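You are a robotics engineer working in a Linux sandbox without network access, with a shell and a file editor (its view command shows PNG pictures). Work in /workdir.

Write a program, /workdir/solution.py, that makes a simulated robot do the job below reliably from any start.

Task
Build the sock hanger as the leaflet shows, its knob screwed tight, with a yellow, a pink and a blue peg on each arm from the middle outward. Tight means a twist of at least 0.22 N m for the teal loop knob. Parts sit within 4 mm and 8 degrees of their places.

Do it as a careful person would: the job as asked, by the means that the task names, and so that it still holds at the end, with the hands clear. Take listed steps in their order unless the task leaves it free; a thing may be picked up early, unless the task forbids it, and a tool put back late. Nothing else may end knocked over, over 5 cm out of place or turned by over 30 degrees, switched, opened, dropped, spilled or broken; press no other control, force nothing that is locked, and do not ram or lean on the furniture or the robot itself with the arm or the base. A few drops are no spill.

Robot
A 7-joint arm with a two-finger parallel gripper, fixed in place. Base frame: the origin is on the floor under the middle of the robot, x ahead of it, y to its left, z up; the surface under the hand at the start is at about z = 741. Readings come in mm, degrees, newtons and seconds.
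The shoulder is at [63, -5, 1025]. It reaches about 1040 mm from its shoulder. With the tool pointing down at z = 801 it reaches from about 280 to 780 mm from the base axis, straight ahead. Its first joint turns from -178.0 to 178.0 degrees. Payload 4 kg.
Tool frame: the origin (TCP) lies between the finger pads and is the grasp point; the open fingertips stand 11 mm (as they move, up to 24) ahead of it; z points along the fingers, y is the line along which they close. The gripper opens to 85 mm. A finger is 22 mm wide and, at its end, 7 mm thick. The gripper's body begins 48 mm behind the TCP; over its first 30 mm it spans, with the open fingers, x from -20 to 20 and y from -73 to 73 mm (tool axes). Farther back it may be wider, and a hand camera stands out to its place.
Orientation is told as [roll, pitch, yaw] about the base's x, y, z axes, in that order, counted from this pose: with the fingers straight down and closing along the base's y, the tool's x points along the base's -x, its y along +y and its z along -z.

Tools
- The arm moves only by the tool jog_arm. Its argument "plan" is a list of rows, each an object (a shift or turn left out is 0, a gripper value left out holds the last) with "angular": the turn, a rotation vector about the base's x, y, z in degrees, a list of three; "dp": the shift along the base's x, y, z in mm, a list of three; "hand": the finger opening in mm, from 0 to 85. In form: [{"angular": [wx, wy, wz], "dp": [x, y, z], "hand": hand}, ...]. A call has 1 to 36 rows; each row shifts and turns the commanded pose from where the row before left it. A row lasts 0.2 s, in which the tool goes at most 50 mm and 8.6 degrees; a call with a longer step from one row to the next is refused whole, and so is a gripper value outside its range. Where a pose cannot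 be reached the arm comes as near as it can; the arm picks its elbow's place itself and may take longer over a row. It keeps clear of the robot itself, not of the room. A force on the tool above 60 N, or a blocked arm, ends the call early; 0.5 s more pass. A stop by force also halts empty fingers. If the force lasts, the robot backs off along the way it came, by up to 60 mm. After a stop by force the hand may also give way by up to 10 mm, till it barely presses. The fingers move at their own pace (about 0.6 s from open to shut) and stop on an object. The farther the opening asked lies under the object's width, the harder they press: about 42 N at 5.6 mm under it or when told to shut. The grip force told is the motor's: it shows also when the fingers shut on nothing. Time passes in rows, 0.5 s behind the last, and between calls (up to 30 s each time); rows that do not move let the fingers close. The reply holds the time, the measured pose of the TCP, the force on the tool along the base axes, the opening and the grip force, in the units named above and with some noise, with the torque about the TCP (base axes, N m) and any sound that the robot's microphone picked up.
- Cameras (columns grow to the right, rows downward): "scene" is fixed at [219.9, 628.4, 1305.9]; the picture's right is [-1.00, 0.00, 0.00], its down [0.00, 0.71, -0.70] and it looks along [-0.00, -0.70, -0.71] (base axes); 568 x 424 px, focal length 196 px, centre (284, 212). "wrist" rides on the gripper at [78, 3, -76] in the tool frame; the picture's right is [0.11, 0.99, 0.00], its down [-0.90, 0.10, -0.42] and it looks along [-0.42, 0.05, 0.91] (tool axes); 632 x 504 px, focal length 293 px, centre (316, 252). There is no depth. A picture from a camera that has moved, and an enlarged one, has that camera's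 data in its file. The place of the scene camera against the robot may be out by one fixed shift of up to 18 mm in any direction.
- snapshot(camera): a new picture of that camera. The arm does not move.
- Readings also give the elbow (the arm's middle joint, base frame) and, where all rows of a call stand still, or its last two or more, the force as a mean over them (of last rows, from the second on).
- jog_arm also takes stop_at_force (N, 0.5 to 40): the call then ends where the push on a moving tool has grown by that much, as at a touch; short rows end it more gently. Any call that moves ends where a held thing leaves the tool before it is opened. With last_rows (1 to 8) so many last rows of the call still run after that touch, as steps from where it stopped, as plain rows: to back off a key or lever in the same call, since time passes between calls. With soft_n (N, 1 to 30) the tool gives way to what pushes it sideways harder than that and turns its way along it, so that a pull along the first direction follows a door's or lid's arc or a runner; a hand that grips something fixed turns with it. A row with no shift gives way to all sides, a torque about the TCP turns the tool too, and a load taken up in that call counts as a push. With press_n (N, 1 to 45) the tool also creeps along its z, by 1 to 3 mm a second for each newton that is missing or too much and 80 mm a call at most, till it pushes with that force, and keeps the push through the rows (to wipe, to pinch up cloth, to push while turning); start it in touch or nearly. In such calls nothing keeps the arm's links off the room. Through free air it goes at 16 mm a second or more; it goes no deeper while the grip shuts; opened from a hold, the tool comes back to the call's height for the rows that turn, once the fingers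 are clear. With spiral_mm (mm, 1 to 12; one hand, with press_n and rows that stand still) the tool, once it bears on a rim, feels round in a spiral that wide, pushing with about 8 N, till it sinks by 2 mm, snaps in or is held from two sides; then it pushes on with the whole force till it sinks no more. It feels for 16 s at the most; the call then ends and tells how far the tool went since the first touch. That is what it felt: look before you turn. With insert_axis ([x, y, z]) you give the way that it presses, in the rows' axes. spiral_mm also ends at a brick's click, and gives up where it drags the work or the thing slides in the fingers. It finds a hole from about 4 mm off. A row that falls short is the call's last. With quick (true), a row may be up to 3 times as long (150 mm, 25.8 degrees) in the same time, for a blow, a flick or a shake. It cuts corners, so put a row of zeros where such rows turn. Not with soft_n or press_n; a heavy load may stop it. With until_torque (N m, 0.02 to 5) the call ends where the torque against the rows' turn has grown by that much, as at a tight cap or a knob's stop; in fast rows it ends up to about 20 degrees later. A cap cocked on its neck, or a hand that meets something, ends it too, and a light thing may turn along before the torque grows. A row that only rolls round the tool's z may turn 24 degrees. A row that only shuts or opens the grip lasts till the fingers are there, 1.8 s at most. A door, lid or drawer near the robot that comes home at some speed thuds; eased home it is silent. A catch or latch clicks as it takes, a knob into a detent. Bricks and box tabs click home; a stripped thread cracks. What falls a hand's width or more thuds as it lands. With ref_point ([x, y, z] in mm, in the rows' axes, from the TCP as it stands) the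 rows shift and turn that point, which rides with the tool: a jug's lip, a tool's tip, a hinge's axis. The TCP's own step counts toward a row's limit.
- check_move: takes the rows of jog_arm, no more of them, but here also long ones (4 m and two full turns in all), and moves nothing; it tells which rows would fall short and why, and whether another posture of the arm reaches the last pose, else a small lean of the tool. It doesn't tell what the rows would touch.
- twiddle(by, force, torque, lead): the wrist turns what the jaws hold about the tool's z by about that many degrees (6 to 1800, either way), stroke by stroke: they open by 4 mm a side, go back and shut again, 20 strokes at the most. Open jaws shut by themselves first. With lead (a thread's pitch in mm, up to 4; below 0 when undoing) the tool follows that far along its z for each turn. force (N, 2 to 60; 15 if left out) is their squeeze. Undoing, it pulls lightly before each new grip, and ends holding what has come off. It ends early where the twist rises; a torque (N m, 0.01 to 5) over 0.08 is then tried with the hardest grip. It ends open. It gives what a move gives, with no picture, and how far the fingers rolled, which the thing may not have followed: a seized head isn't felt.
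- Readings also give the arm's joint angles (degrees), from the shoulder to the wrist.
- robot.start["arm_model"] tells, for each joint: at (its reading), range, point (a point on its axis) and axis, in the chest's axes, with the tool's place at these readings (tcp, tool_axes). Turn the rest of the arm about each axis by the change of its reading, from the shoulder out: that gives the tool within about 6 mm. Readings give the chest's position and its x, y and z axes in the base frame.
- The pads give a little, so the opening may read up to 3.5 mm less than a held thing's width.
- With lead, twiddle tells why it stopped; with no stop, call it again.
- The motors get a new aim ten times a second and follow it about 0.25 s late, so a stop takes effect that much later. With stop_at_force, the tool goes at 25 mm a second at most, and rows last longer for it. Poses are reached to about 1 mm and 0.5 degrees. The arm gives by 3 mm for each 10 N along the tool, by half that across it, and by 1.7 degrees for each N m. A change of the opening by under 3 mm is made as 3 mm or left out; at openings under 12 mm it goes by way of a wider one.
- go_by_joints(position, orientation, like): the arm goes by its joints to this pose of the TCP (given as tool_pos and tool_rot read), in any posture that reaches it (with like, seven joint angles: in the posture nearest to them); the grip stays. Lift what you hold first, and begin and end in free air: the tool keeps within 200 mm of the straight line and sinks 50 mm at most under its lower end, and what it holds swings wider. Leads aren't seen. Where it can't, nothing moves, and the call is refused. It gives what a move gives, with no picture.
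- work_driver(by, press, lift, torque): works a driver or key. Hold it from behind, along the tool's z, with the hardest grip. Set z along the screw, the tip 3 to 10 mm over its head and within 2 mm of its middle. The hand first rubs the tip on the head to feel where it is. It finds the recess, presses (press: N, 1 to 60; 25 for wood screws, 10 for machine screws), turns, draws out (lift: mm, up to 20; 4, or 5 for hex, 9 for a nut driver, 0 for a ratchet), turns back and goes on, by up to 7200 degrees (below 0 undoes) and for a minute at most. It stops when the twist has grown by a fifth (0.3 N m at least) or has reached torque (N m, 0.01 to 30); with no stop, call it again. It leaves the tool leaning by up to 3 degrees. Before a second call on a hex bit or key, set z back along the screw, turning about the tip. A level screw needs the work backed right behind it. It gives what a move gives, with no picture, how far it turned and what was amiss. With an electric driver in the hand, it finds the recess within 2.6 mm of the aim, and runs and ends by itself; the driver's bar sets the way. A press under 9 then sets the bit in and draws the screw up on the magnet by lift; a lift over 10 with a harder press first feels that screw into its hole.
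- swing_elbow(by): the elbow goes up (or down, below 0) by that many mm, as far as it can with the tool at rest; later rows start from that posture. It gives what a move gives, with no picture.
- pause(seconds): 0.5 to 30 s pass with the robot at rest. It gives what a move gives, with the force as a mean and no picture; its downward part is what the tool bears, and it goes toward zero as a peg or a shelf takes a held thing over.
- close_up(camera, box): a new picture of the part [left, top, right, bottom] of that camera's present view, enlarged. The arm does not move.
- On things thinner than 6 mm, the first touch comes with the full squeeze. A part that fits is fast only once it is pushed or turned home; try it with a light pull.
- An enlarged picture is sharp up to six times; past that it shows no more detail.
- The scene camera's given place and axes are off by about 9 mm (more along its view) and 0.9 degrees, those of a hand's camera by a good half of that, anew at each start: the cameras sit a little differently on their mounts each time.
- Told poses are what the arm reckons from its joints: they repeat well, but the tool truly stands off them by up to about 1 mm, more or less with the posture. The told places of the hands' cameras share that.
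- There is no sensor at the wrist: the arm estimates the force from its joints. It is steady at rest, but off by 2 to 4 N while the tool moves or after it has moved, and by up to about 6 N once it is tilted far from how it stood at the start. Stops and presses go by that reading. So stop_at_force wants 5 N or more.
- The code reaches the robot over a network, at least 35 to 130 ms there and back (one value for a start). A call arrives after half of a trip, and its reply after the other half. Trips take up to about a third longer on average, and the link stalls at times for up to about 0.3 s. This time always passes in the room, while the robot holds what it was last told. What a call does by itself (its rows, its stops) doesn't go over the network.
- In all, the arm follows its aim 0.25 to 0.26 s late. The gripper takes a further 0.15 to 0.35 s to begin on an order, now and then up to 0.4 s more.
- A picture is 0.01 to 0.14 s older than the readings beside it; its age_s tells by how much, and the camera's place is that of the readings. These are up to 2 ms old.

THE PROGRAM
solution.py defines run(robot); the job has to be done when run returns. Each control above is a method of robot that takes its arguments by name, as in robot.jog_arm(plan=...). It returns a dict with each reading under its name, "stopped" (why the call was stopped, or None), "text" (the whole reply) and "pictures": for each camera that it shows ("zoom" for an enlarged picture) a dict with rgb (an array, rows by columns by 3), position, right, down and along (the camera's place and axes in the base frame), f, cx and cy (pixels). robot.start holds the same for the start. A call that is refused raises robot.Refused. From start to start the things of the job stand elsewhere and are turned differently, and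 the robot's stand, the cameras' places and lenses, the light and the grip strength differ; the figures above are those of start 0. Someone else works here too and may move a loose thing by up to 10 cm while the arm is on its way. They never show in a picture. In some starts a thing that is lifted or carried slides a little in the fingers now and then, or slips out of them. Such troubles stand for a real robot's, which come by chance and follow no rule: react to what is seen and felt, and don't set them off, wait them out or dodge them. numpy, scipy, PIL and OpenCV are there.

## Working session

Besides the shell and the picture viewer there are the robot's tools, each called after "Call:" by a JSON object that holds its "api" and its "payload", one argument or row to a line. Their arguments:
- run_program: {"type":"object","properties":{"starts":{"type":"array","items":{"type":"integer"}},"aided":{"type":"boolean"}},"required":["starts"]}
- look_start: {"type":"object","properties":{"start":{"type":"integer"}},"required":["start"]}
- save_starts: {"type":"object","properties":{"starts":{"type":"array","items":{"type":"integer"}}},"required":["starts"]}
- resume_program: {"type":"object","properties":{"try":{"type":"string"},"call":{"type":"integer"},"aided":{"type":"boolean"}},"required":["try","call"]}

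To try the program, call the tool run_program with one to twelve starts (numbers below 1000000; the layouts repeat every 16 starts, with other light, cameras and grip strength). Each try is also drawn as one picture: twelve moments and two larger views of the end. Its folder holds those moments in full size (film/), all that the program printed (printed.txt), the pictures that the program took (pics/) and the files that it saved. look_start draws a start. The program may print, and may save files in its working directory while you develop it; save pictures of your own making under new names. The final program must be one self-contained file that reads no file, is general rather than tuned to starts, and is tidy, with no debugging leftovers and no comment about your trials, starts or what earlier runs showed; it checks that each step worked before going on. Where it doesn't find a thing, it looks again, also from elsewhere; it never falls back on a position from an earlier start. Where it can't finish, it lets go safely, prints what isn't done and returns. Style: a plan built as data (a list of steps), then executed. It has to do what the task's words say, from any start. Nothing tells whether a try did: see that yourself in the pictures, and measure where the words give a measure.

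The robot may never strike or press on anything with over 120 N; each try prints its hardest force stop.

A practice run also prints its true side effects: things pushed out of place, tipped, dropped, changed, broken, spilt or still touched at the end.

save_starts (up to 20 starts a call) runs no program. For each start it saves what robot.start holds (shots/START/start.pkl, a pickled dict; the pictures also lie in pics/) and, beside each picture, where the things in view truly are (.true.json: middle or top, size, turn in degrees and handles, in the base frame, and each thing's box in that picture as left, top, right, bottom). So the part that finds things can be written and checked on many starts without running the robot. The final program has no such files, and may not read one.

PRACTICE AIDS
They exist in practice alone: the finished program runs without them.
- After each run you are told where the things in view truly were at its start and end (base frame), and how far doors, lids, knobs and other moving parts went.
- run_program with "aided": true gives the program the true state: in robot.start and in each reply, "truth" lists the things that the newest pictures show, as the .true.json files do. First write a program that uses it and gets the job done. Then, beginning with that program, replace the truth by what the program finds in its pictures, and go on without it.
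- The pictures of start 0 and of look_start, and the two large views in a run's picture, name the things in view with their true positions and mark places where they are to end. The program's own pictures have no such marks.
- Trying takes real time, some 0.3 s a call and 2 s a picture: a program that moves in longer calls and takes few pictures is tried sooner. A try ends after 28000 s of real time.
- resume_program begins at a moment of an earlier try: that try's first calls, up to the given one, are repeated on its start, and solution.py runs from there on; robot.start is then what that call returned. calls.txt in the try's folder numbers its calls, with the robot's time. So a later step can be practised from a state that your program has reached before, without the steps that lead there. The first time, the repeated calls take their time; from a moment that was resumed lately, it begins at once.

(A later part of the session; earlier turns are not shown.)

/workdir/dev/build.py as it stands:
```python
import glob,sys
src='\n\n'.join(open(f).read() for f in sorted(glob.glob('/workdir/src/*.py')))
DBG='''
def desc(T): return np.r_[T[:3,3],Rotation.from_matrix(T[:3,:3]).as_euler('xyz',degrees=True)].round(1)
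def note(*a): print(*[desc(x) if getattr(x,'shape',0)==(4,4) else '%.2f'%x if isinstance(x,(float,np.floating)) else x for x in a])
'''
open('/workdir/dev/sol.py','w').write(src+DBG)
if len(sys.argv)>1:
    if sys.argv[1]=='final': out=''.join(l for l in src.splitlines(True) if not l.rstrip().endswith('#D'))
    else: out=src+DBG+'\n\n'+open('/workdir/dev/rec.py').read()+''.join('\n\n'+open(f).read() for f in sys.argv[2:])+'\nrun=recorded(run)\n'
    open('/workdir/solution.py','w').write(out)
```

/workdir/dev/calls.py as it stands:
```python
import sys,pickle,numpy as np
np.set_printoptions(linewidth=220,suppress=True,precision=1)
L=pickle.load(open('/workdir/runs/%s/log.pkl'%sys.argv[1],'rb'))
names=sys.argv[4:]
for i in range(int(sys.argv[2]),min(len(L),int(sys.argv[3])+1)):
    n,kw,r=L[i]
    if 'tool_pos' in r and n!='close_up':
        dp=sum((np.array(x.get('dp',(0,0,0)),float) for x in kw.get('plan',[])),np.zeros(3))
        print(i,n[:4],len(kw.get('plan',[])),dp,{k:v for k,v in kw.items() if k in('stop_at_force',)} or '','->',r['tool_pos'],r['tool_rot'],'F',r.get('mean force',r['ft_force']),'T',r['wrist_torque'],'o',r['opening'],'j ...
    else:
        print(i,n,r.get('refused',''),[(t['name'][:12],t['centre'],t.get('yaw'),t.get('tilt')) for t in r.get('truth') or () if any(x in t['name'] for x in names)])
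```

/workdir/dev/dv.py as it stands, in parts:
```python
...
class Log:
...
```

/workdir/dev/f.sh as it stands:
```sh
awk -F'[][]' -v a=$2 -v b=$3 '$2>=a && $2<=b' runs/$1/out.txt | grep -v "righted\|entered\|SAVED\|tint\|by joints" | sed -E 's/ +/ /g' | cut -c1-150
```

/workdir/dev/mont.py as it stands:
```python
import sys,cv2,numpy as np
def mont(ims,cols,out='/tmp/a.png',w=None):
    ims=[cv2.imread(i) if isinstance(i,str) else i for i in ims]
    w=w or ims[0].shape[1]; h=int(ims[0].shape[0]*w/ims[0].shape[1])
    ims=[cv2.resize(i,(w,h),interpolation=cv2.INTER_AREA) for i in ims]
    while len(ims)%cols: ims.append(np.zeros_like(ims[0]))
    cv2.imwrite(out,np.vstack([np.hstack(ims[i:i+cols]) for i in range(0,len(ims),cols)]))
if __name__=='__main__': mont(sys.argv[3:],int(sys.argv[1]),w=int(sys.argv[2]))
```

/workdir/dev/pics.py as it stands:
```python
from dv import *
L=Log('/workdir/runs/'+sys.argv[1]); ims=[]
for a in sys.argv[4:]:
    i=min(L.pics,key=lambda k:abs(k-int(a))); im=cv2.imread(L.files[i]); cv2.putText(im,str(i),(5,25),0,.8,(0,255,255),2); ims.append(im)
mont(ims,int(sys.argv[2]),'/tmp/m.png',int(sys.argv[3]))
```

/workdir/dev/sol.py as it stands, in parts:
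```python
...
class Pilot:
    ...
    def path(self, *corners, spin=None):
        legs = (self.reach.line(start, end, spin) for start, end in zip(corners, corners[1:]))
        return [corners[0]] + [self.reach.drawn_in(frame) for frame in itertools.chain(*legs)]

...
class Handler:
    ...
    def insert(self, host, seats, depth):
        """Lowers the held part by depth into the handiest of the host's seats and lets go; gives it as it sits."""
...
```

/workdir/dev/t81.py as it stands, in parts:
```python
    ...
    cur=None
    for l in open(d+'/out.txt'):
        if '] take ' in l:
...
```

View /workdir/runs/032_start97/film.png

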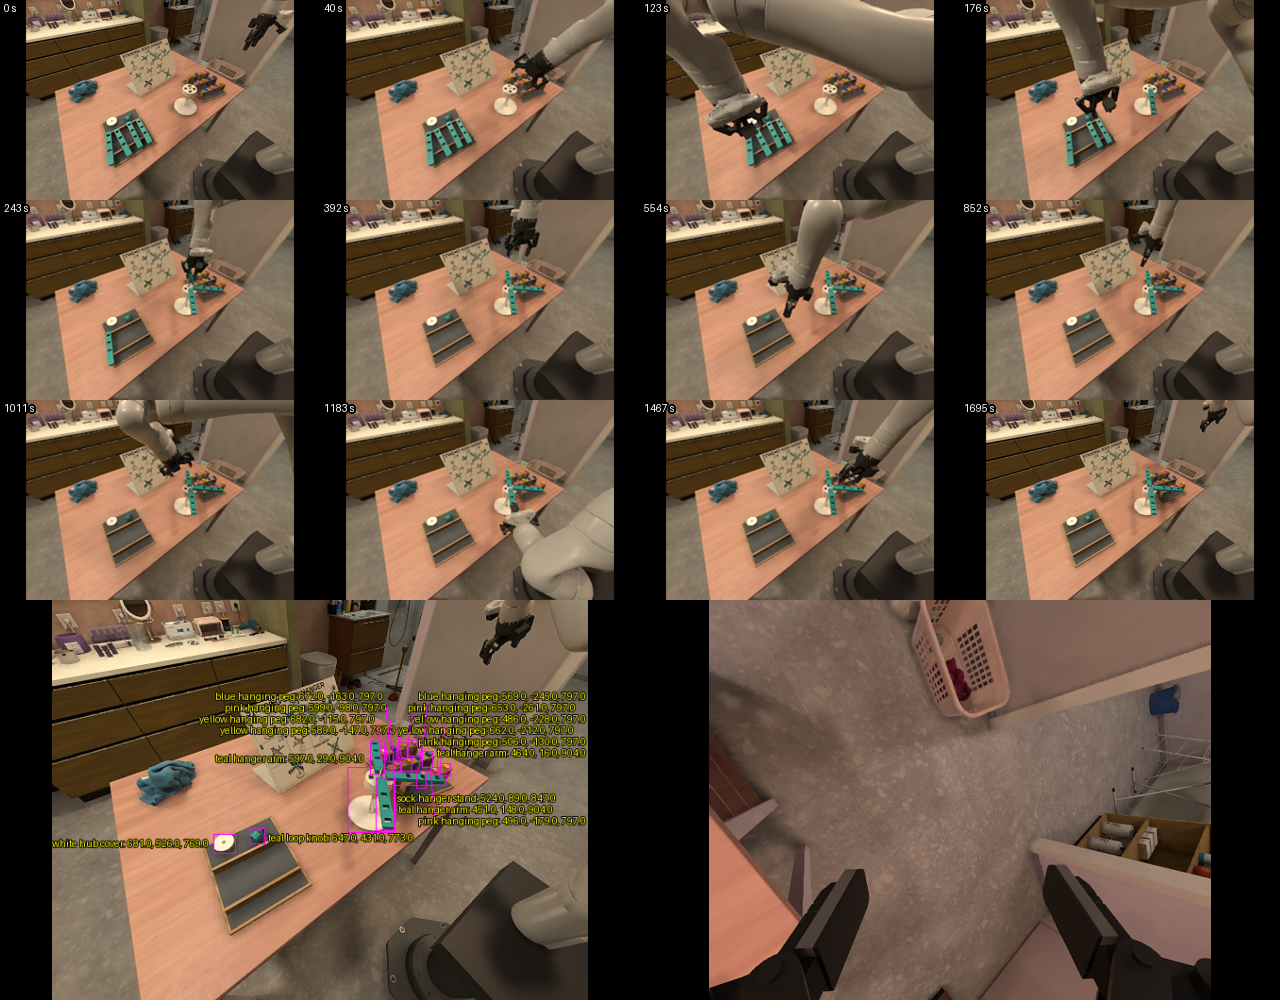

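```bash
cd /workdir && python3 dev/calls.py 032_start97 98 136 | cut -c1-200; python3 - <<'EOF'
import sys; sys.path.insert(0,'/workdir/dev')
from dv import *
L=Log('/workdir/runs/032_start97'); print([i for i in L.pics if 70<i<170])
EOF
```

```text
98 jog_ 3 [0. 0. 0.]  -> [500.4, 59.7, 937.5] [0.2, 0.1, -128.9] F [-1.56, -0.01, -0.72] T [0.04, -0.13, 0.0] o 35.6 j [ 29  26  30  97 -15  61  58]  
99 jog_ 6 [-0.2  0.  55. ]  -> [500.6, 59.7, 992.5] [0.2, 0.1, -128.9] F [-1.88, -0.15, 0.61] T [-0.03, -0.28, -0.14] o 35.6 j [ 29  22  31  91 -12  70  55]  
100 close_up  []
101 jog_ 4 [ 0.  -0.  31.3]  -> [500.0, 60.2, 1023.8] [0.2, 0.1, -128.9] F [-1.33, -0.3, 0.05] T [0.03, -0.12, -0.23] o 35.6 j [ 29  21  31  87 -11  75  54]  
102 jog_ 3 [0. 0. 0.]  -> [500.0, 60.1, 1023.8] [0.2, 0.1, -128.9] F [-1.04, -0.3, -0.57] T [0.01, -0.13, -0.22] o 45.6 j [ 29  21  31  87 -11  75  54]  
103 jog_ 20 [-30.4 400.8  -1.3]  -> [469.8, 461.3, 1022.3] [-0.6, -0.2, -3.1] F [-2.44, -1.02, -0.37] T [0.08, -0.39, -0.14] o 45.6 j [ 48  46   0  40   0  93 128]  
104 jog_ 7 [  -0.2   -0.4 -158.2]  -> [469.5, 460.7, 864.0] [-0.2, -0.5, -3.6] F [0.54, -0.95, -0.03] T [-0.01, 0.22, -0.11] o 45.6 j [ 48  50   0  62   0  68 128]  
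105 close_up  []
106 jog_ 3 [  1.    0.3 -22.8]  -> [471.0, 460.7, 841.0] [0.0, 0.4, -3.1] F [-1.87, -0.26, -0.53] T [0.11, -0.23, -0.02] o 45.6 j [ 48  52  -1  62   0  66 129]  
107 jog_ 5 [ -0.6   0.3 -13.8] {'stop_at_force': 7.0} -> [469.9, 461.2, 827.1] [0.0, 0.4, -3.1] F [-1.25, -0.85, -0.3] T [0.07, -0.2, -0.09] o 45.6 j [ 48  53  -1  63   0  64 128]  
108 jog_ 5 [  0.5  -0.2 -13.9] {'stop_at_force': 7.0} -> [471.0, 461.1, 813.9] [0.0, 0.4, -3.6] F [-1.94, -0.12, -1.19] T [-0.07, -0.22, -0.07] o 45.6 j [ 48  54  -1  64   0  62 128]  
109 jog_ 3 [-0.6 -0.1 -4.7] {'stop_at_force': 7.0} -> [470.2, 460.8, 808.8] [-0.3, 0.0, -3.1] F [-0.97, 1.13, -0.02] T [-0.17, -0.23, 0.0] o 45.6 j [ 48  54  -1  64   1  62 128]  
110 jog_ 3 [0. 0. 0.]  -> [470.2, 460.9, 809.1] [-0.2, 0.0, -3.1] F [-1.05, 1.43, 0.07] T [-0.13, -0.23, 0.03] o 26.0 j [ 48  54  -1  64   1  62 128]  
111 jog_ 7 [ 0.  0. 44.]  -> [469.9, 461.1, 852.9] [-0.2, 0.0, -3.1] F [-1.65, -0.04, -0.98] T [0.01, -0.11, 0.02] o 26.0 j [ 48  52  -1  62   1  67 128]  
112 jog_ 8 [  0.   0. 197.]  -> [470.2, 461.1, 1050.0] [-0.2, 0.0, -3.1] F [-1.18, -1.5, -0.48] T [0.24, -0.14, -0.08] o 26.0 j [ 48  47  -1  34   1  99 128]  
113 jog_ 15 [  83.  -396.7   -0. ]  -> [552.3, 64.0, 1049.7] [-0.2, -0.3, -39.1] F [-1.03, -1.34, -1.28] T [0.25, -0.12, -0.15] o 26.0 j [ 14  26  10  72  -4  82 137]  
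114 close_up  []
115 jog_ 5 [  0.8   0.9 -73.1]  -> [553.3, 64.8, 977.0] [-0.2, -0.3, -39.1] F [-0.6, 0.14, -1.74] T [0.15, -0.13, -0.13] o 26.0 j [ 14  29  11  82  -5  70 138]  
116 close_up  []
117 jog_ 4 [-0.1 -0.2 -9.1] {'stop_at_force': 7.0} -> [553.1, 64.3, 967.6] [0.3, -0.2, -38.6] F [-2.36, 0.58, -0.42] T [-0.05, -0.49, -0.03] o 26.0 j [ 14  29  10  83  -6  68 139]  
118 close_up  []
119 jog_ 3 [ 0.   0.5 -3.6] {'stop_at_force': 7.0} -> [553.8, 65.0, 964.5] [0.3, 0.3, -38.6] F [-2.25, 0.13, -0.9] T [0.01, -0.33, -0.03] o 26.0 j [ 13  29  10  83  -6  68 139]  
120 jog_ 3 [-0.7 -0.2 -2.5] {'stop_at_force': 7.0} -> [552.5, 64.7, 961.5] [-0.2, 0.3, -38.6] F [-1.44, -0.36, 0.17] T [0.11, -0.23, 0.08] o 26.0 j [ 14  30  10  83  -6  68 139]  
121 jog_ 5 [ 0.   0.  -4.5]  -> [553.0, 64.5, 957.3] [-0.2, 0.2, -38.6] F [-0.28, -1.0, -0.89] T [0.04, -0.22, 0.07] o 26.0 j [ 14  30  10  84  -5  67 139]  
122 jog_ 4 [ 0.   0.  -2.5]  -> [553.0, 64.6, 954.6] [-0.2, 0.2, -39.1] F [-0.6, -0.53, -0.82] T [0.17, -0.11, -0.04] o 26.0 j [ 14  30  10  84  -6  67 138]  
123 jog_ 6 [  0.    0.  -16.5] {'stop_at_force': 7} -> [553.2, 64.7, 938.1] [-0.2, 0.2, -39.1] F [-0.47, -0.94, -1.33] T [0.2, -0.03, -0.04] o 26.0 j [ 14  31  10  85  -6  64 138]  
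124 close_up  []
125 jog_ 3 [0. 0. 0.]  -> [553.2, 64.7, 938.1] [-0.2, 0.2, -39.1] F [-0.41, -0.77, -0.98] T [0.18, -0.05, -0.05] o 35.6 j [ 14  31  10  85  -6  64 138]  
126 jog_ 6 [ 0.3  0.  55. ]  -> [553.1, 64.9, 993.6] [-0.2, 0.2, -39.1] F [-0.95, -0.71, -0.85] T [0.15, -0.16, -0.04] o 35.6 j [ 13  28  10  79  -5  73 138]  
127 close_up  []
128 jog_ 4 [ 0.   0.  30.2]  -> [552.9, 64.9, 1023.8] [-0.2, 0.2, -39.1] F [-2.17, -1.7, -0.53] T [0.39, -0.34, -0.03] o 35.6 j [ 13  27   9  75  -4  78 137]  
129 jog_ 3 [0. 0. 0.]  -> [552.9, 64.9, 1023.8] [-0.2, 0.2, -39.0] F [-1.68, -1.49, -0.96] T [0.39, -0.35, -0.03] o 45.6 j [ 13  27   9  75  -4  78 137]  
130 jog_ 18 [-108.7  519.2    1.4]  -> [443.4, 584.3, 1025.1] [-0.5, -24.3, -13.6] F [-1.25, -2.44, -0.22] T [0.25, -0.16, -0.02] o 45.6 j [ 68  59   8  18  17  98 105]  
131 jog_ 8 [   8.6   18.2 -163.4]  -> [452.7, 602.3, 861.5] [-0.6, -24.3, -13.1] F [-0.83, -0.46, -0.7] T [0.1, 0.09, -0.17] o 45.6 j [69 65  7 36 18 76 97]  
132 close_up  []
133 jog_ 8 [ -7.8 -18.4 163.8]  -> [444.7, 583.7, 1025.5] [-0.6, -24.3, -13.2] F [-1.16, -0.91, -1.38] T [0.03, -0.27, 0.0] o 45.6 j [ 68  59   6  18  18  98 105]  
134 jog_ 3 [0. 0. 0.]  -> [444.7, 583.7, 1025.3] [-0.6, -24.3, -13.2] F [-1.35, -0.66, -2.37] T [0.03, -0.26, 0.01] o 85.2 j [ 68  59   6  18  18  98 105]  
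135 close_up  []
136 jog_ 20 [ 115.3 -593.5  103.6]  -> [559.5, -10.0, 1129.8] [10.1, 17.3, -48.0] F [0.29, -1.62, -0.37] T [0.22, -0.04, -0.06] o 85.2 j [ -7  32  12  52 -25 106 143]  
[76, 78, 87, 89, 91, 97, 100, 105, 114, 116, 118, 124, 127, 132, 135, 137, 139, 142, 149, 156, 160, 164, 168]
```

```bash
cd /workdir && python3 dev/pics.py 032_start97 3 420 105 132 142 149 156 168; python3 - <<'EOF'
import sys; sys.path.insert(0,'/workdir/dev')
from dv import *
L=Log('/workdir/runs/032_start97')
import re
for i,(n,kw,r) in enumerate(L.L[:200]):
    t=r.get('text','')
    if 'sound' in t.lower() or 'thud' in t.lower(): print(i,n,[l for l in t.split('\n') if 'sound' in l.lower() or 'thud' in l.lower()], r.get('time'))
print([k for k in L.L[130][2]])
EOF
ls runs/032_start97/film
```

```text
131 jog_arm ['heard: thud, thud'] 265.3
133 jog_arm ['heard: thud'] 267.9
['stopped', 'text', 'time', 'tool_pos', 'tool_rot', 'ft_force', 'mean force', 'wrist_torque', 'opening', 'grasp_force', 'joint angles', 'elbow', "joints allow a turn about the tool's z of", 'chest position', 'chest axes', 'pictures']
00_0s.png
01_40s.png
02_123s.png
03_176s.png
04_243s.png
05_392s.png
06_554s.png
07_852s.png
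08_1011s.png
09_1183s.png
10_1467s.png
11_1695s.png
```

View /tmp/m.png

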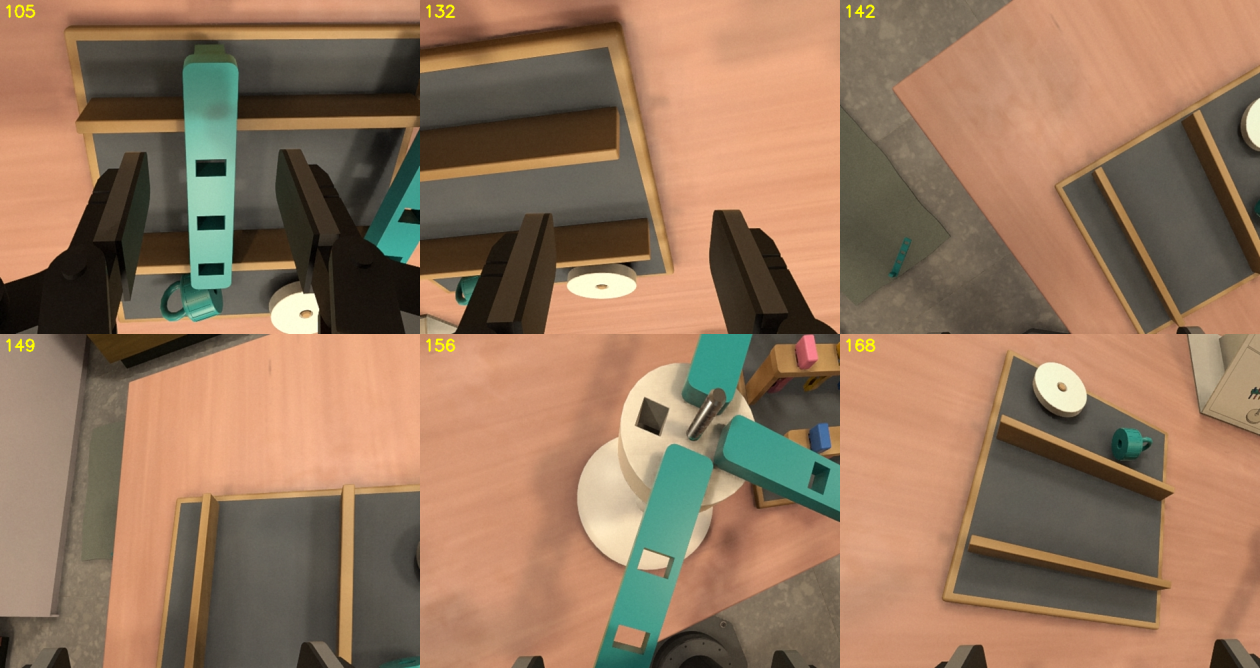

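```bash
cd /workdir && sh dev/f.sh 032_start101 730 930 | grep -v "hanger \[" | head -70; echo; sh dev/f.sh 032_start106 160 225| grep -v "hanger \["; echo; sh dev/f.sh 032_start108 100 150| grep -v "hanger \["
```

```text
[730] pressed 6 4.65 8.81
[731] down 1 [ 0.3 -1.2 -0.2 -0.2 -0.4 -0.2] [-0.05 -1.37 6.56]
[734] its arm [-0.1 0. 0. 0.1 0. -0.9] 1.00
[734] sighting blue peg on arm 1 [ 0.2 0.7 1.3 -0.1 -0.7 1.1] 0.49
[744] its arm [ 0. 0.3 -0. -0. -0. 0. ] 0.93
[744] sighting blue peg on arm 1 [ 0.2 -0.1 1. 0.3 -0. 0.8] 0.84
[751] sighting arm 1 [-0.1 0.1 0.2 -0.8 0.4 -2.2] 0.98
[751] sighting arm 2 [-0.5 -0.1 0.3 -0.7 0. -0.5] 0.98
[751] sighting arm 3 [-0.7 0.1 -0.7 0.2 -0.7 -0. ] 0.99
[751] sighting arm 4 [-0.8 -0.1 0. 0.3 -0.1 -3.2] 0.95
[751] turns [2.19 0.45 0.01 3.16]
[751] swivel 2.19 [103.4 0. 25.4 180. -12. -0. ]
[756] seen [-0.2 -0. -0.1 0. 0. 0. ] 0.89
[762] swivelled 0.08 [ 3.14 -2.24 0.89]
[764] swivel 3.16 [106. 0. 23.6 180. 0. 180. ]
[770] seen [ 0.3 0.1 -0.3 -0. -0. -0.1] 1.00
[776] swivelled 0.48 [ 1.31 -6.41 1.09]
[785] sighting arm 1 [-0.2 0.4 0.3 0.1 -0.2 -0.4] 0.99
[785] sighting arm 2 [-0.5 -0.1 -0.8 0.1 -0.2 -0.3] 0.91
[785] sighting arm 3 [-0.7 0. 0.4 0.2 0.1 0.1] 0.98
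[785] sighting arm 4 [-0.1 0.1 -0.4 0.7 0.2 -2.9] 0.80
[785] turns [ 0.36 0.34 -0.12 2.88]
[785] swivel 2.88 [103.4 0. 25.4 180. -12. -0. ]
[790] seen [-0.4 0.2 -0.4 0. 0. -0.1] 1.00
[796] swivelled 0.48 [-0.21 -4.7 -0.21]
[805] sighting arm 1 [-0.6 0.1 -0. -0.7 -0.1 -0.4] 0.81
[805] sighting arm 2 [-0.4 -0. 0.2 -0.7 0.2 -0.4] 0.94
[805] sighting arm 3 [-0.5 0.1 -0.4 -0.6 -0.2 0. ] 0.92
[805] sighting arm 4 [-0.3 -0.3 -0.5 0.2 -3.9 -2.3] 0.57
[811] sighting arm 4 [-0.1 -0.3 -0.1 0.9 -0.1 -2.8] 0.93
[811] turns [ 0.38 0.43 -0.04 2.77]
[811] swivel 2.77 [103.4 0. 25.4 180. -12. -0. ]
[816] seen [-0.4 -0.5 -0.4 0. 0. -0.1] 0.99
[822] swivelled 0.48 [-0.58 -4.94 0.4 ]
[831] sighting arm 1 [-0.7 0.2 0.6 -0.8 -0. -0.5] 0.80
[831] sighting arm 2 [-0.7 0.1 -0.2 0.6 -0.2 -0.4] 0.90
[831] sighting arm 3 [-0.5 -0.1 0.2 -0.9 -0. 0. ] 0.89
[831] sighting arm 4 [-0.3 -0.2 -0.5 1.5 -3.7 -2.1] 0.54
[837] sighting arm 4 [ 0.1 -0.4 -0.2 0.9 -0.2 -2.6] 0.93
[837] turns [ 0.46 0.37 -0.02 2.57]
[837] swivel 2.57 [103.4 0. 25.4 180. -12. -0. ]
[842] seen [ 0.3 -0.7 -0.4 0. 0. -0.2] 0.97
[848] swivelled 0.48 [ 0.48 -4.07 0.84]
[850] Trying again to set the arms square, as an arm stays askew.
[867] sighting arm 1 [-0.2 0.1 0.2 -0.4 -0. -0.5] 0.91
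[867] sighting arm 2 [-0.1 -0.1 -0.7 0.7 -0.2 -0.4] 0.94
[867] sighting arm 3 [-0.5 0.1 -0.1 -1. -0.1 -0. ] 0.91
[867] sighting arm 4 [-0.1 0.2 -1.2 0.5 -0.5 -2.5] 0.88
[867] turns [0.47 0.39 0.03 2.53]
[867] swivel 2.53 [103.4 0. 25.4 180. -12. -0. ]
[872] seen [ 0. 0.1 -0.3 0. 0. 0. ] 0.99
[878] swivelled 0.48 [-0.06 -6.21 1.47]
[887] sighting arm 1 [-0.5 0.1 0. -0.8 -0.1 -0.5] 0.82
[887] sighting arm 2 [-0.1 -0. -0.2 -0.6 0.3 -0.5] 0.94
[887] sighting arm 3 [-0.4 0. -0.3 -0.5 -0.2 -0. ] 0.89
[887] sighting arm 4 [-0.1 -1.3 -0. -0.5 0.1 0.1] 0.51
[893] sighting arm 4 [-0.5 0.2 -0.2 1. -0.3 -2.2] 0.96
[893] turns [0.48 0.51 0.04 2.2 ]
[893] swivel 2.20 [103.4 0. 25.4 180. -12. -0. ]
[898] seen [-0.1 -0.1 -0.4 0. 0. -0.2] 0.99
[904] swivelled 0.48 [-0.96 -4.47 0.07]
[913] sighting arm 1 [-0.6 0.2 0.3 -0.8 -0.1 -0.5] 0.81
[913] sighting arm 2 [-0. -0.1 -0.1 -0.4 0.2 -0.5] 0.96
[913] sighting arm 3 [-0.4 -0.1 -0.1 -0.8 -0.1 -0. ] 0.87
[913] sighting arm 4 [-0.2 -1.3 0.1 -0.5 0.1 0.2] 0.51
[919] sighting arm 4 [ 0.1 -0.2 -0.7 0.8 -0.2 -2.1] 0.95
[919] turns [0.51 0.51 0.03 2.07]
[925] sighting arm 1 [ 0. 0.1 0. -0.6 0.1 -0.5] 0.96
[925] sighting arm 2 [-0.1 -0.2 -1. 0.7 -0.2 -0.4] 0.93
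[925] sighting arm 3 [-0.5 0.1 -0.5 -0.5 -0.2 -0.1] 0.91

[163] seen [ 0.2 0.3 -0.5 -0.4 -0.2 0.2] 0.99
[168] shut 26.10 [ 0.2 -0.2 -0.1 0. -0.1 0.3] [-1. -1.92 -1.1 ]
[169] set down [477. 471. 775.2 0.1 -0. -4.5]
[173] held [-0.4 0.2 -0.1 -0.2 0. -0.1] 0.95 26.10 
[184] track tray [ 0.3 0.1 0.2 0. -0.1 0. ] 0.66
[184] take arm [477.2 470.7 774.6 -0.1 0. -4.4] grip [ 14. 0. 25.1 180. 0. 180. ] 24.28 0.00 10
[190] seen [ 0.1 -0.3 0.1 0.2 -0.1 -0. ] 1.00
[195] shut 0.00 [-0.4 -0.1 0.1 0.1 -0.2 0. ] [-0.7 -1.15 1.52]
[197] Trying again to set the four arms into the hub, as the fingers did not get the arm.
[207] sighting arm 4 [ 0.1 0.2 0.8 -0.2 0.5 0. ] 0.00
[214] track tray [ 0.4 0.1 0.1 0. -0. -0. ] 0.66
[214] stock arm [ 479.3 512.5 786.3 -179.7 0.2 3.8] 0.88
[214] take arm [ 479.3 512.5 786.3 -179.7 0.2 3.8] grip [ 0. 15.7 -26.2 0. 45. -90. ] 13.06 2.00 10
[223] seen [ 0. 0.1 0.4 -0.4 0.1 -0. ] 1.00

[103] held [-0. 0. 0.1 0.1 0. -0.1] 1.00 24.80 
[103] down 1 [ 0.9 -0.4 0.8 -0.1 -0. 0.1] [ 0.03 -0.76 0.51]
[106] sighting arm 4 [ 1.5 -0.1 -0.7 0.2 2.2 0. ] 1.00
[106] take arm [560.5 377.8 780.9 0. -0. 3.3] grip [ 14. 0. 25.1 180. 0. 180. ] 24.63 0.00 10
[112] seen [-0.2 -0.3 -0.7 -0.1 0.2 0. ] 0.99
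[115] creep stop (np.float64(11.33128035368826), np.float64(0.2245290253210748)) [-0.08 -0.12 0.79] [0. 0.2 2. ] [0.0, 0.2, 2.0]
[116] creep stop (np.float64(11.214716395522387), np.float64(0.24091783723592033)) [-0.08 -0.12 0.79] [ 0.5 -0.2 1.7] [0.5, -0.2, 1.7]
[117] Trying again to set the four arms into the hub, as the fingers met something on their way to the arm.
[127] stock arm [576.5 332.3 792.4 -90.2 -0. 16.8] 0.84
[127] take arm [576.5 332.3 792.8 -90.2 -0. 16.8] grip [ 32. -18. 5.6 90. 0. 180. ] 11.19 1.53 10
[134] seen [-0.3 -0.4 -0.2 0.1 -0. 0.4] 1.00
[139] shut 11.20 [-0.7 0. 0.1 0.1 0.1 -0. ] [ 0.8 -0.33 0.31]
[146] held [ 0.5 0.9 -0.3 -0.1 -0. -0.5] 1.00 11.20 
[146] host [-0. 1.2 0. -0. 0. -0.2] 0.93
[148] held [ 0. 0.1 0. -0.1 0. 0.1] 0.99 11.20 
[148] host [-0.3 -0.4 0. -0. 0. 0. ] 0.93
```

```bash
cd /workdir && grep -H "turns" runs/03[012]_start*/out.txt | sed -E 's/ +/ /g; s/runs\///; s/\/out.txt//' | awk -F: '{a[$1]=a[$1] " " $2} END{for(k in a) print k, a[k]}' | sed -E 's/\[[0-9]+\] turns//g' | sort | cut -c1-200
```

```text
030_start74   [ 0.13 -1.57 -0.22 0.61]  [ 0.44 -0.1 -0.29 0.31]
030_start75   [ 0.22 1.14 -0. -1.92]  [ 0.3 0.27 -0.04 -0.18]
030_start76   [-0.15 -0.75 -0.06 -0.26]
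030_start77   [ 0.61 1.25 -0.28 -2.08]  [ 0.64 0.15 -0.19 -0.32]
030_start79   [-0.31 0.73 -0.12 0.23]
030_start80   [ 0.08 -0.4 0.56 -0.32]
030_start81   [ 0.85 0.01 -0.84 -1.76]  [ 0.93 -0.06 -0.9 -0.15]
030_start83   [ 0.03 0.26 -0.2 -0.09]
030_start84   [0.85 0.07 0.79 0.08]
030_start85   [ 0.08 -0.03 0.32 -0.15]
030_start86   [-1.1 0.12 -0.47 0.4 ]  [ 0.05 0.07 -0.59 0.36]
031_start79   [0.78 0.52 0.8 0.84]
031_start82   [-1.05 0.83 0. -0.66]  [-0.37 0.77 -0.13 -0.62]
031_start87   [-0.17 -0.17 -0.44 0.01]
031_start89   [-0.76 -0.59 0.01 -0.91]  [-1.06 -0.64 0.01 0.04]
031_start90   [ 1.21 -0.32 0.51 0.54]  [ 0.13 -0.37 0.47 0.48]
031_start91   [-0.93 -1.55 1.38 0.35]  [-0.25 -1.43 0.32 0.39]  [-0.23 -1.25 0.34 0.55]
031_start92   [ 0.02 0.45 0.3 -0.18]
031_start93   [ 0.85 -0.57 0.57 0.03]
031_start94   [-2.3 1.31 0.59 2.44]  [-0.34 1.46 0.74 -0. ]  [-0.41 0.88 0.68 0.03]
031_start95   [-0.29 0.47 -0.78 -1.45]  [-0.25 0.53 -0.76 -0.34]
031_start96   [-0.18 -0.7 0.39 -0.06]
032_start100   [ 2.79 -0.4 -0.58 0.44]  [ 0.16 -0.43 -0.6 0.43]
032_start101   [2.19 0.45 0.01 3.16]  [ 0.36 0.34 -0.12 2.88]  [ 0.38 0.43 -0.04 2.77]  [ 0.46 0.37 -0.02 2.57]  [0.47 0.39 0.03 2.53]  [0.48 0.51 0.04 2.2 ]  [0.51 0.51 0.03 2.07]
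032_start102   [ 0.36 1.27 -1.13 -1.91]  [ 0.52 0.24 0.17 -0.54]
032_start103   [-0.31 -0.81 -0.81 -0.21]
032_start104   [ 1.41 0.13 0.23 -0.49]  [ 0.13 0.15 0.12 -0.45]
032_start105   [ 0.64 0.5 0.44 -0.01]
032_start106   [ 0.15 -1.04 0.99 0.68]  [ 0.25 -0.29 0.97 0.74]
032_start107   [ 0.28 0.71 2.18 -0.35]  [ 0.16 0.6 0.13 -0.4 ]
032_start108   [-0.55 -0.28 -0.04 -0.36]
032_start98   [ 0.01 0.49 0.16 -0.31]
032_start99   [0.88 0.11 2.24 2.62]  [ 0.69 0.04 -0.01 0.99]
```

```bash
cd /workdir && for s in 101 99 100 107; do echo $s; grep "sighting arm\|twists" runs/032_start$s/out.txt | sed -E 's/ +/ /g' | awk '$NF>0.5' | head -16; done; grep "its arm\|sighting .* peg" runs/032_start101/out.txt | sed -E 's/ +/ /g' | head -28
```

```text
101
[85] sighting arm 2 [ 1. -0.1 -0.4 -1. 2. -0.1] 1.00
[113] sighting arm 3 [ 0.7 0.3 0.7 -0.2 2.2 -0.2] 1.00
[141] sighting arm 4 [ 0.9 -0.3 -0.4 -0.7 1.9 -0.2] 0.99
[168] sighting arm 1 [ 0.9 -0.2 -0. 0.1 2.1 -0.3] 0.99
[292] twists [0.23 0.23 0.46 0.51] 28.80
[316] twists by loop [0.26 0.33 0.66] 27.50
[323] sighting arm 1 [-0.3 0.4 -0.7 0.2 0. -0.5] 1.00
[323] sighting arm 2 [ 0.2 -0.1 -0.9 -0.6 -0.1 -0.3] 1.00
[323] sighting arm 3 [-0.1 -0.1 -0.7 0.4 -0.2 0.4] 1.00
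[323] sighting arm 4 [-0.1 -0.1 -1.1 1.5 -0.3 -3.7] 1.00
[751] sighting arm 1 [-0.1 0.1 0.2 -0.8 0.4 -2.2] 0.98
[751] sighting arm 2 [-0.5 -0.1 0.3 -0.7 0. -0.5] 0.98
[751] sighting arm 3 [-0.7 0.1 -0.7 0.2 -0.7 -0. ] 0.99
[751] sighting arm 4 [-0.8 -0.1 0. 0.3 -0.1 -3.2] 0.95
[785] sighting arm 1 [-0.2 0.4 0.3 0.1 -0.2 -0.4] 0.99
[785] sighting arm 2 [-0.5 -0.1 -0.8 0.1 -0.2 -0.3] 0.91
99
[85] sighting arm 2 [ 1.4 -0.3 -4. 0.4 -1.8 -0.3] 0.65
[160] sighting arm 3 [ 0.9 0.4 -1.4 -0.2 2.3 -0.5] 1.00
[187] sighting arm 4 [ 0.7 0.3 -1.8 0. 2.1 -0.6] 1.00
[215] sighting arm 1 [-0.5 -0.5 -3.2 0.6 -0.9 0.3] 0.57
[223] sighting arm 1 [-0. 0.2 0.2 0.4 2. -0.6] 1.00
[355] twists [0.16 0.16 0.43 0.39] 28.20
[377] twists by loop [0.51 0.6 ] 27.60
[384] sighting arm 1 [ 0.4 -0.5 0.8 0. -0.1 -0.2] 0.96
[384] sighting arm 2 [-0. -0.4 1.1 -0.9 -0.2 -0.3] 0.97
[384] sighting arm 3 [ 0.3 0.4 0.7 -0.1 -0. -0.4] 0.97
[384] sighting arm 4 [ 0.4 0.4 0.6 1.5 0.1 -0.9] 0.98
[832] sighting arm 1 [ 0.7 -0.1 0.3 0.3 -0.2 -0.9] 0.97
[832] sighting arm 2 [ 1. -0.1 0.3 -0.5 0.2 -0.1] 0.99
[832] sighting arm 3 [ 0.5 -0.1 -0. 0.5 -0.1 -2.2] 0.98
[832] sighting arm 4 [-0. -0. 0.2 0.8 -0.1 -2.6] 0.96
[864] sighting arm 1 [-0.8 -0.2 1.2 1. -0.2 -0.7] 0.90
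100
[99] sighting arm 2 [ 0.7 -0.2 -0.3 0.1 2.2 -0. ] 1.00
[128] sighting arm 1 [ 1. -0. -0.1 0. 2.1 0.5] 1.00
[157] sighting arm 4 [1.3 0.6 0. 0. 2.1 0.9] 0.99
[238] sighting arm 3 [-0.3 -0. -0.2 0.2 2.2 0.6] 1.00
[328] twists [0.11 0.61] 39.30
[336] sighting arm 1 [ 0.1 0.1 0.1 0.4 0.1 -1.2] 1.00
[336] sighting arm 2 [ 0.1 -0.6 -0.4 -1.2 0.1 0.2] 0.98
[336] sighting arm 3 [-0.4 -0.2 -0.3 0.1 -0.1 0.7] 0.98
[336] sighting arm 4 [ 0.1 0.1 -0.3 0.8 -0.1 -0.7] 0.98
[756] sighting arm 1 [-0.5 0.7 2.5 -0.3 0.9 -2.8] 0.91
[756] sighting arm 2 [-0. -0.2 -0.9 -0.3 -0.1 0.4] 0.94
[756] sighting arm 3 [-0.4 -0.7 1.9 -1.5 0.1 0.6] 0.93
[756] sighting arm 4 [-0.6 -0. -0.9 -0.1 -0.1 -0.4] 0.87
[776] sighting arm 1 [-0.3 0.5 0.7 0.3 0.1 -0.2] 0.99
[776] sighting arm 2 [-0.2 -0.4 -1.2 -1.1 -0.4 0.4] 0.96
[776] sighting arm 3 [-0.6 -0. 0.5 0.1 -0.1 0.6] 0.99
107
[72] sighting arm 1 [ 0.9 0. 0.4 -0.1 2.1 0. ] 1.00
[104] sighting arm 2 [ 0.9 -0.3 0.3 -0.3 2.2 -0.1] 0.97
[132] sighting arm 3 [ 0.8 -0.1 -0.5 -0.2 2. -0.3] 0.98
[186] sighting arm 4 [ 0.5 0.7 0.1 -0.1 2.1 -0.3] 1.00
[300] twists [0.15 0.45 0.46] 32.30
[307] sighting arm 1 [-0.9 0.3 0.3 -0.2 0. -0.9] 1.00
[307] sighting arm 2 [-0.3 0.4 0.4 -0. 0.1 -0.4] 0.97
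[307] sighting arm 3 [-0.3 -0.5 0.2 0.2 -0.1 -1.9] 0.99
[307] sighting arm 4 [-0.5 -0.4 -0. -0.5 -0.1 -0. ] 0.99
[733] sighting arm 1 [-0.5 0.2 0.3 -0.2 -0.1 -0.3] 0.91
[733] sighting arm 2 [-0.4 0.1 -0.2 0.1 -0.2 -0.7] 0.91
[733] sighting arm 3 [-0.5 -0.3 0.4 -0.2 -0.1 -2.2] 0.95
[733] sighting arm 4 [-0.5 -0.3 0.7 0.3 0.3 0.4] 0.90
[753] sighting arm 1 [-0.7 0.1 0.3 -0.1 -0.2 -0.2] 0.91
[753] sighting arm 2 [-0.4 -0.1 -0.5 -0.1 -0.2 -0.6] 0.91
[753] sighting arm 3 [-0.4 -0.1 0.4 -0.2 -0.1 -0.1] 0.95
[357] its arm [ 0.4 0. 0. 0.1 -0. -0.6] 1.00
[357] sighting yellow peg on arm 1 [-0. 0.2 1.5 -0.3 -0.3 -0.1] 0.96
[391] its arm [-0.2 -0.2 -0.1 -0.2 -0.1 -0.1] 1.00
[391] sighting yellow peg on arm 2 [ 0.2 -0. 1.2 -0.4 -0.3 -179.8] 0.84
[425] its arm [ 0.2 -0.1 -0.1 0.1 -0. -0.2] 1.00
[425] sighting yellow peg on arm 3 [ 0.2 0.2 1.6 -0.1 0.2 0.1] 0.97
[457] its arm [-0. 0.1 -0.3 0.2 -0.1 0. ] 1.00
[457] sighting yellow peg on arm 4 [ 0.5 0.1 1.3 0.1 -0.4 -0.3] 0.90
[492] its arm [ 0.2 0.1 -0. -0.1 -0. -0.2] 0.92
[492] sighting pink peg on arm 2 [ 0.1 -0.1 1.3 -0. 0. -179.7] 0.90
[526] its arm [-0. -0.1 -0.4 0. -0.1 0.2] 0.94
[526] sighting pink peg on arm 3 [-0.1 0.8 1.7 0. 0.1 -0.4] 0.97
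[559] its arm [ 0.1 0.1 0.1 -0.1 -0. 0. ] 0.93
[559] sighting pink peg on arm 4 [ 0.6 -0.2 1.4 -0. 0.2 -180. ] 0.98
[595] its arm [ 0.3 -0.2 -0.1 0. -0. -0.5] 0.97
[595] sighting pink peg on arm 1 [ 0.3 0.6 1.5 -0.2 -0.5 0.5] 0.95
[630] its arm [ 0.6 0.2 0. -0.1 0. -0. ] 1.00
[630] sighting blue peg on arm 2 [ -0.5 -0.9 1.1 -1. -0.2 -179.7] 0.70
[663] its arm [ 0. -0.1 0.1 -0. -0. -0.4] 0.99
[663] sighting blue peg on arm 3 [-0. 0.4 1.8 1.6 0.1 0.3] 0.72
[698] its arm [ 0.2 -0.1 0. -0.1 -0. 0. ] 0.99
[698] sighting blue peg on arm 4 [ 0.3 0.4 0.6 -1.2 -0.1 -179.9] 0.90
[734] its arm [-0.1 0. 0. 0.1 0. -0.9] 1.00
[734] sighting blue peg on arm 1 [ 0.2 0.7 1.3 -0.1 -0.7 1.1] 0.49
[744] its arm [ 0. 0.3 -0. -0. -0. 0. ] 0.93
[744] sighting blue peg on arm 1 [ 0.2 -0.1 1. 0.3 -0. 0.8] 0.84
[925] its arm [-0. 0.1 -0. -0. 0. -0. ] 0.95
[925] sighting yellow peg on arm 1 [ 0.4 -0.8 -0.1 0.5 -0.1 -0.5] 0.69
```

```bash
cd /workdir && for d in runs/03[12]_start*; do echo -n "$(basename $d): "; grep "sighting knob\|sighting cover" $d/out.txt | grep knob | sed -E 's/ +/ /g' | tail -n +2 | sed -E 's/.*\[(.*)\] ([0-9.]+)$/(\1) \2/' | tr '\n' ' '; echo; done | cut -c1-200
```

```text
031_start79: ( 0.3 -0.3 0. -0.5 -0.4 -1.7) 0.98 ( 0.1 0.1 1.1 0.1 -0.2 0.3) 0.93 
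031_start82: ( 0.5 0.2 2.3 0.2 0.2 88. ) 0.82 ( 0.4 0.3 0.6 -0.2 0.2 136. ) 1.00 ( -0. 0.3 0.5 -0.3 0.1 136.2) 0.98 
031_start87: ( -0.2 -0.1 0.4 0.6 -0.9 -174. ) 0.95 ( -0.5 -0.1 1.2 0.5 0.9 -172.1) 0.96 
031_start88: ( 0.2 0.4 -0.1 -1.1 0.6 -141.3) 0.98 
031_start89: ( 0.1 -0.1 0.1 0.4 -0.2 15.3) 0.98 ( 0. 0.3 0.5 0.7 -0. 15.4) 0.98 
031_start90: (-0. 0.3 0.8 0.2 -0.4 96.6) 0.99 (-0.2 0. 0.2 -0.8 0.9 95. ) 0.93 
031_start91: ( -0.1 -0.1 0.1 0.1 0.3 -140.7) 0.97 ( -0.1 0.3 0.4 -0.4 1. -140.2) 0.99 
031_start92: ( -0.4 0. 0.4 0.7 -0.6 145.3) 1.00 ( -0.1 0.4 0.7 -0.8 -1.2 146.1) 0.95 
031_start93: ( 0.5 -0. 0.6 -0.3 -0.6 65.9) 0.98 (-0. -0.1 0.7 0.1 0.4 64.8) 0.99 
031_start94: ( -1. -0.6 1. 0.5 -0.8 134.4) 0.98 ( 0.2 0. 0.1 -1. -0.5 134.1) 0.95 
031_start95: ( -0.1 -0.3 0.6 0.1 0.7 -157.8) 0.97 ( 0.4 0.2 0.6 -0.3 1.2 -157.7) 0.88 
031_start96: ( 0.2 0.6 0.6 -0.4 -1.2 59.1) 0.93 ( 0.3 0.5 0.1 -0.1 -0.5 62.5) 0.81 
032_start100: ( 0.2 0.1 0.6 0.3 -0.3 -145.3) 0.96 ( 0.4 0.1 0.8 1. 0.5 -144.6) 0.93 
032_start101: ( 0.2 0.3 -0.2 -1. -0.4 73.6) 0.96 ( 0.2 -0. 0.4 -0. 0.3 72.8) 1.00 
032_start102: ( -0.6 0.5 0.5 -0.1 -0.1 -161.9) 1.00 ( -0.7 0.1 0.8 -0.2 -0.4 -162.1) 1.00 
032_start103: ( -0.1 0.1 0.1 0.1 -0.1 -177.1) 0.99 ( 0.2 -0.1 0.5 -0.1 0.6 -175.9) 0.92 
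032_start104: ( -0.1 1. 0.8 -0.3 -0.7 114.3) 0.92 ( 0. 0.6 0.5 -0.5 -0.7 114.3) 0.96 
032_start105: ( 0. -0.1 1.5 -0.6 -0.1 17.4) 0.96 (-0.1 0.4 0.9 0.3 0. 17.7) 0.94 
032_start106: ( 0.4 0.2 0.1 -0.2 -0.1 93.3) 0.99 ( 0.2 -0.1 0.4 -0.4 0.1 92.5) 0.96 
032_start107: ( 0.1 0.2 0.9 0.4 0.2 -138. ) 0.96 ( -0.2 -0.2 1.1 0.1 0.2 -137.8) 0.99 
032_start108: ( -0.2 -0.4 0.4 0.6 0.4 129.2) 0.91 ( -0.2 -0.1 0.5 0.6 0.2 128.9) 0.89 
032_start97: 
032_start98: ( 0. -0.1 0.6 -0.7 0.2 62.6) 0.98 (-0. 0.2 0.6 0.6 -0.6 61.6) 1.00 
032_start99: ( 2.7 1. 1.9 0. -0.4 30.4) 0.93 (-0.1 -0.5 1.4 0.4 -0.6 82.9) 0.98 (-0.7 0.2 1.2 0.2 -0.1 83.2) 0.98 
```

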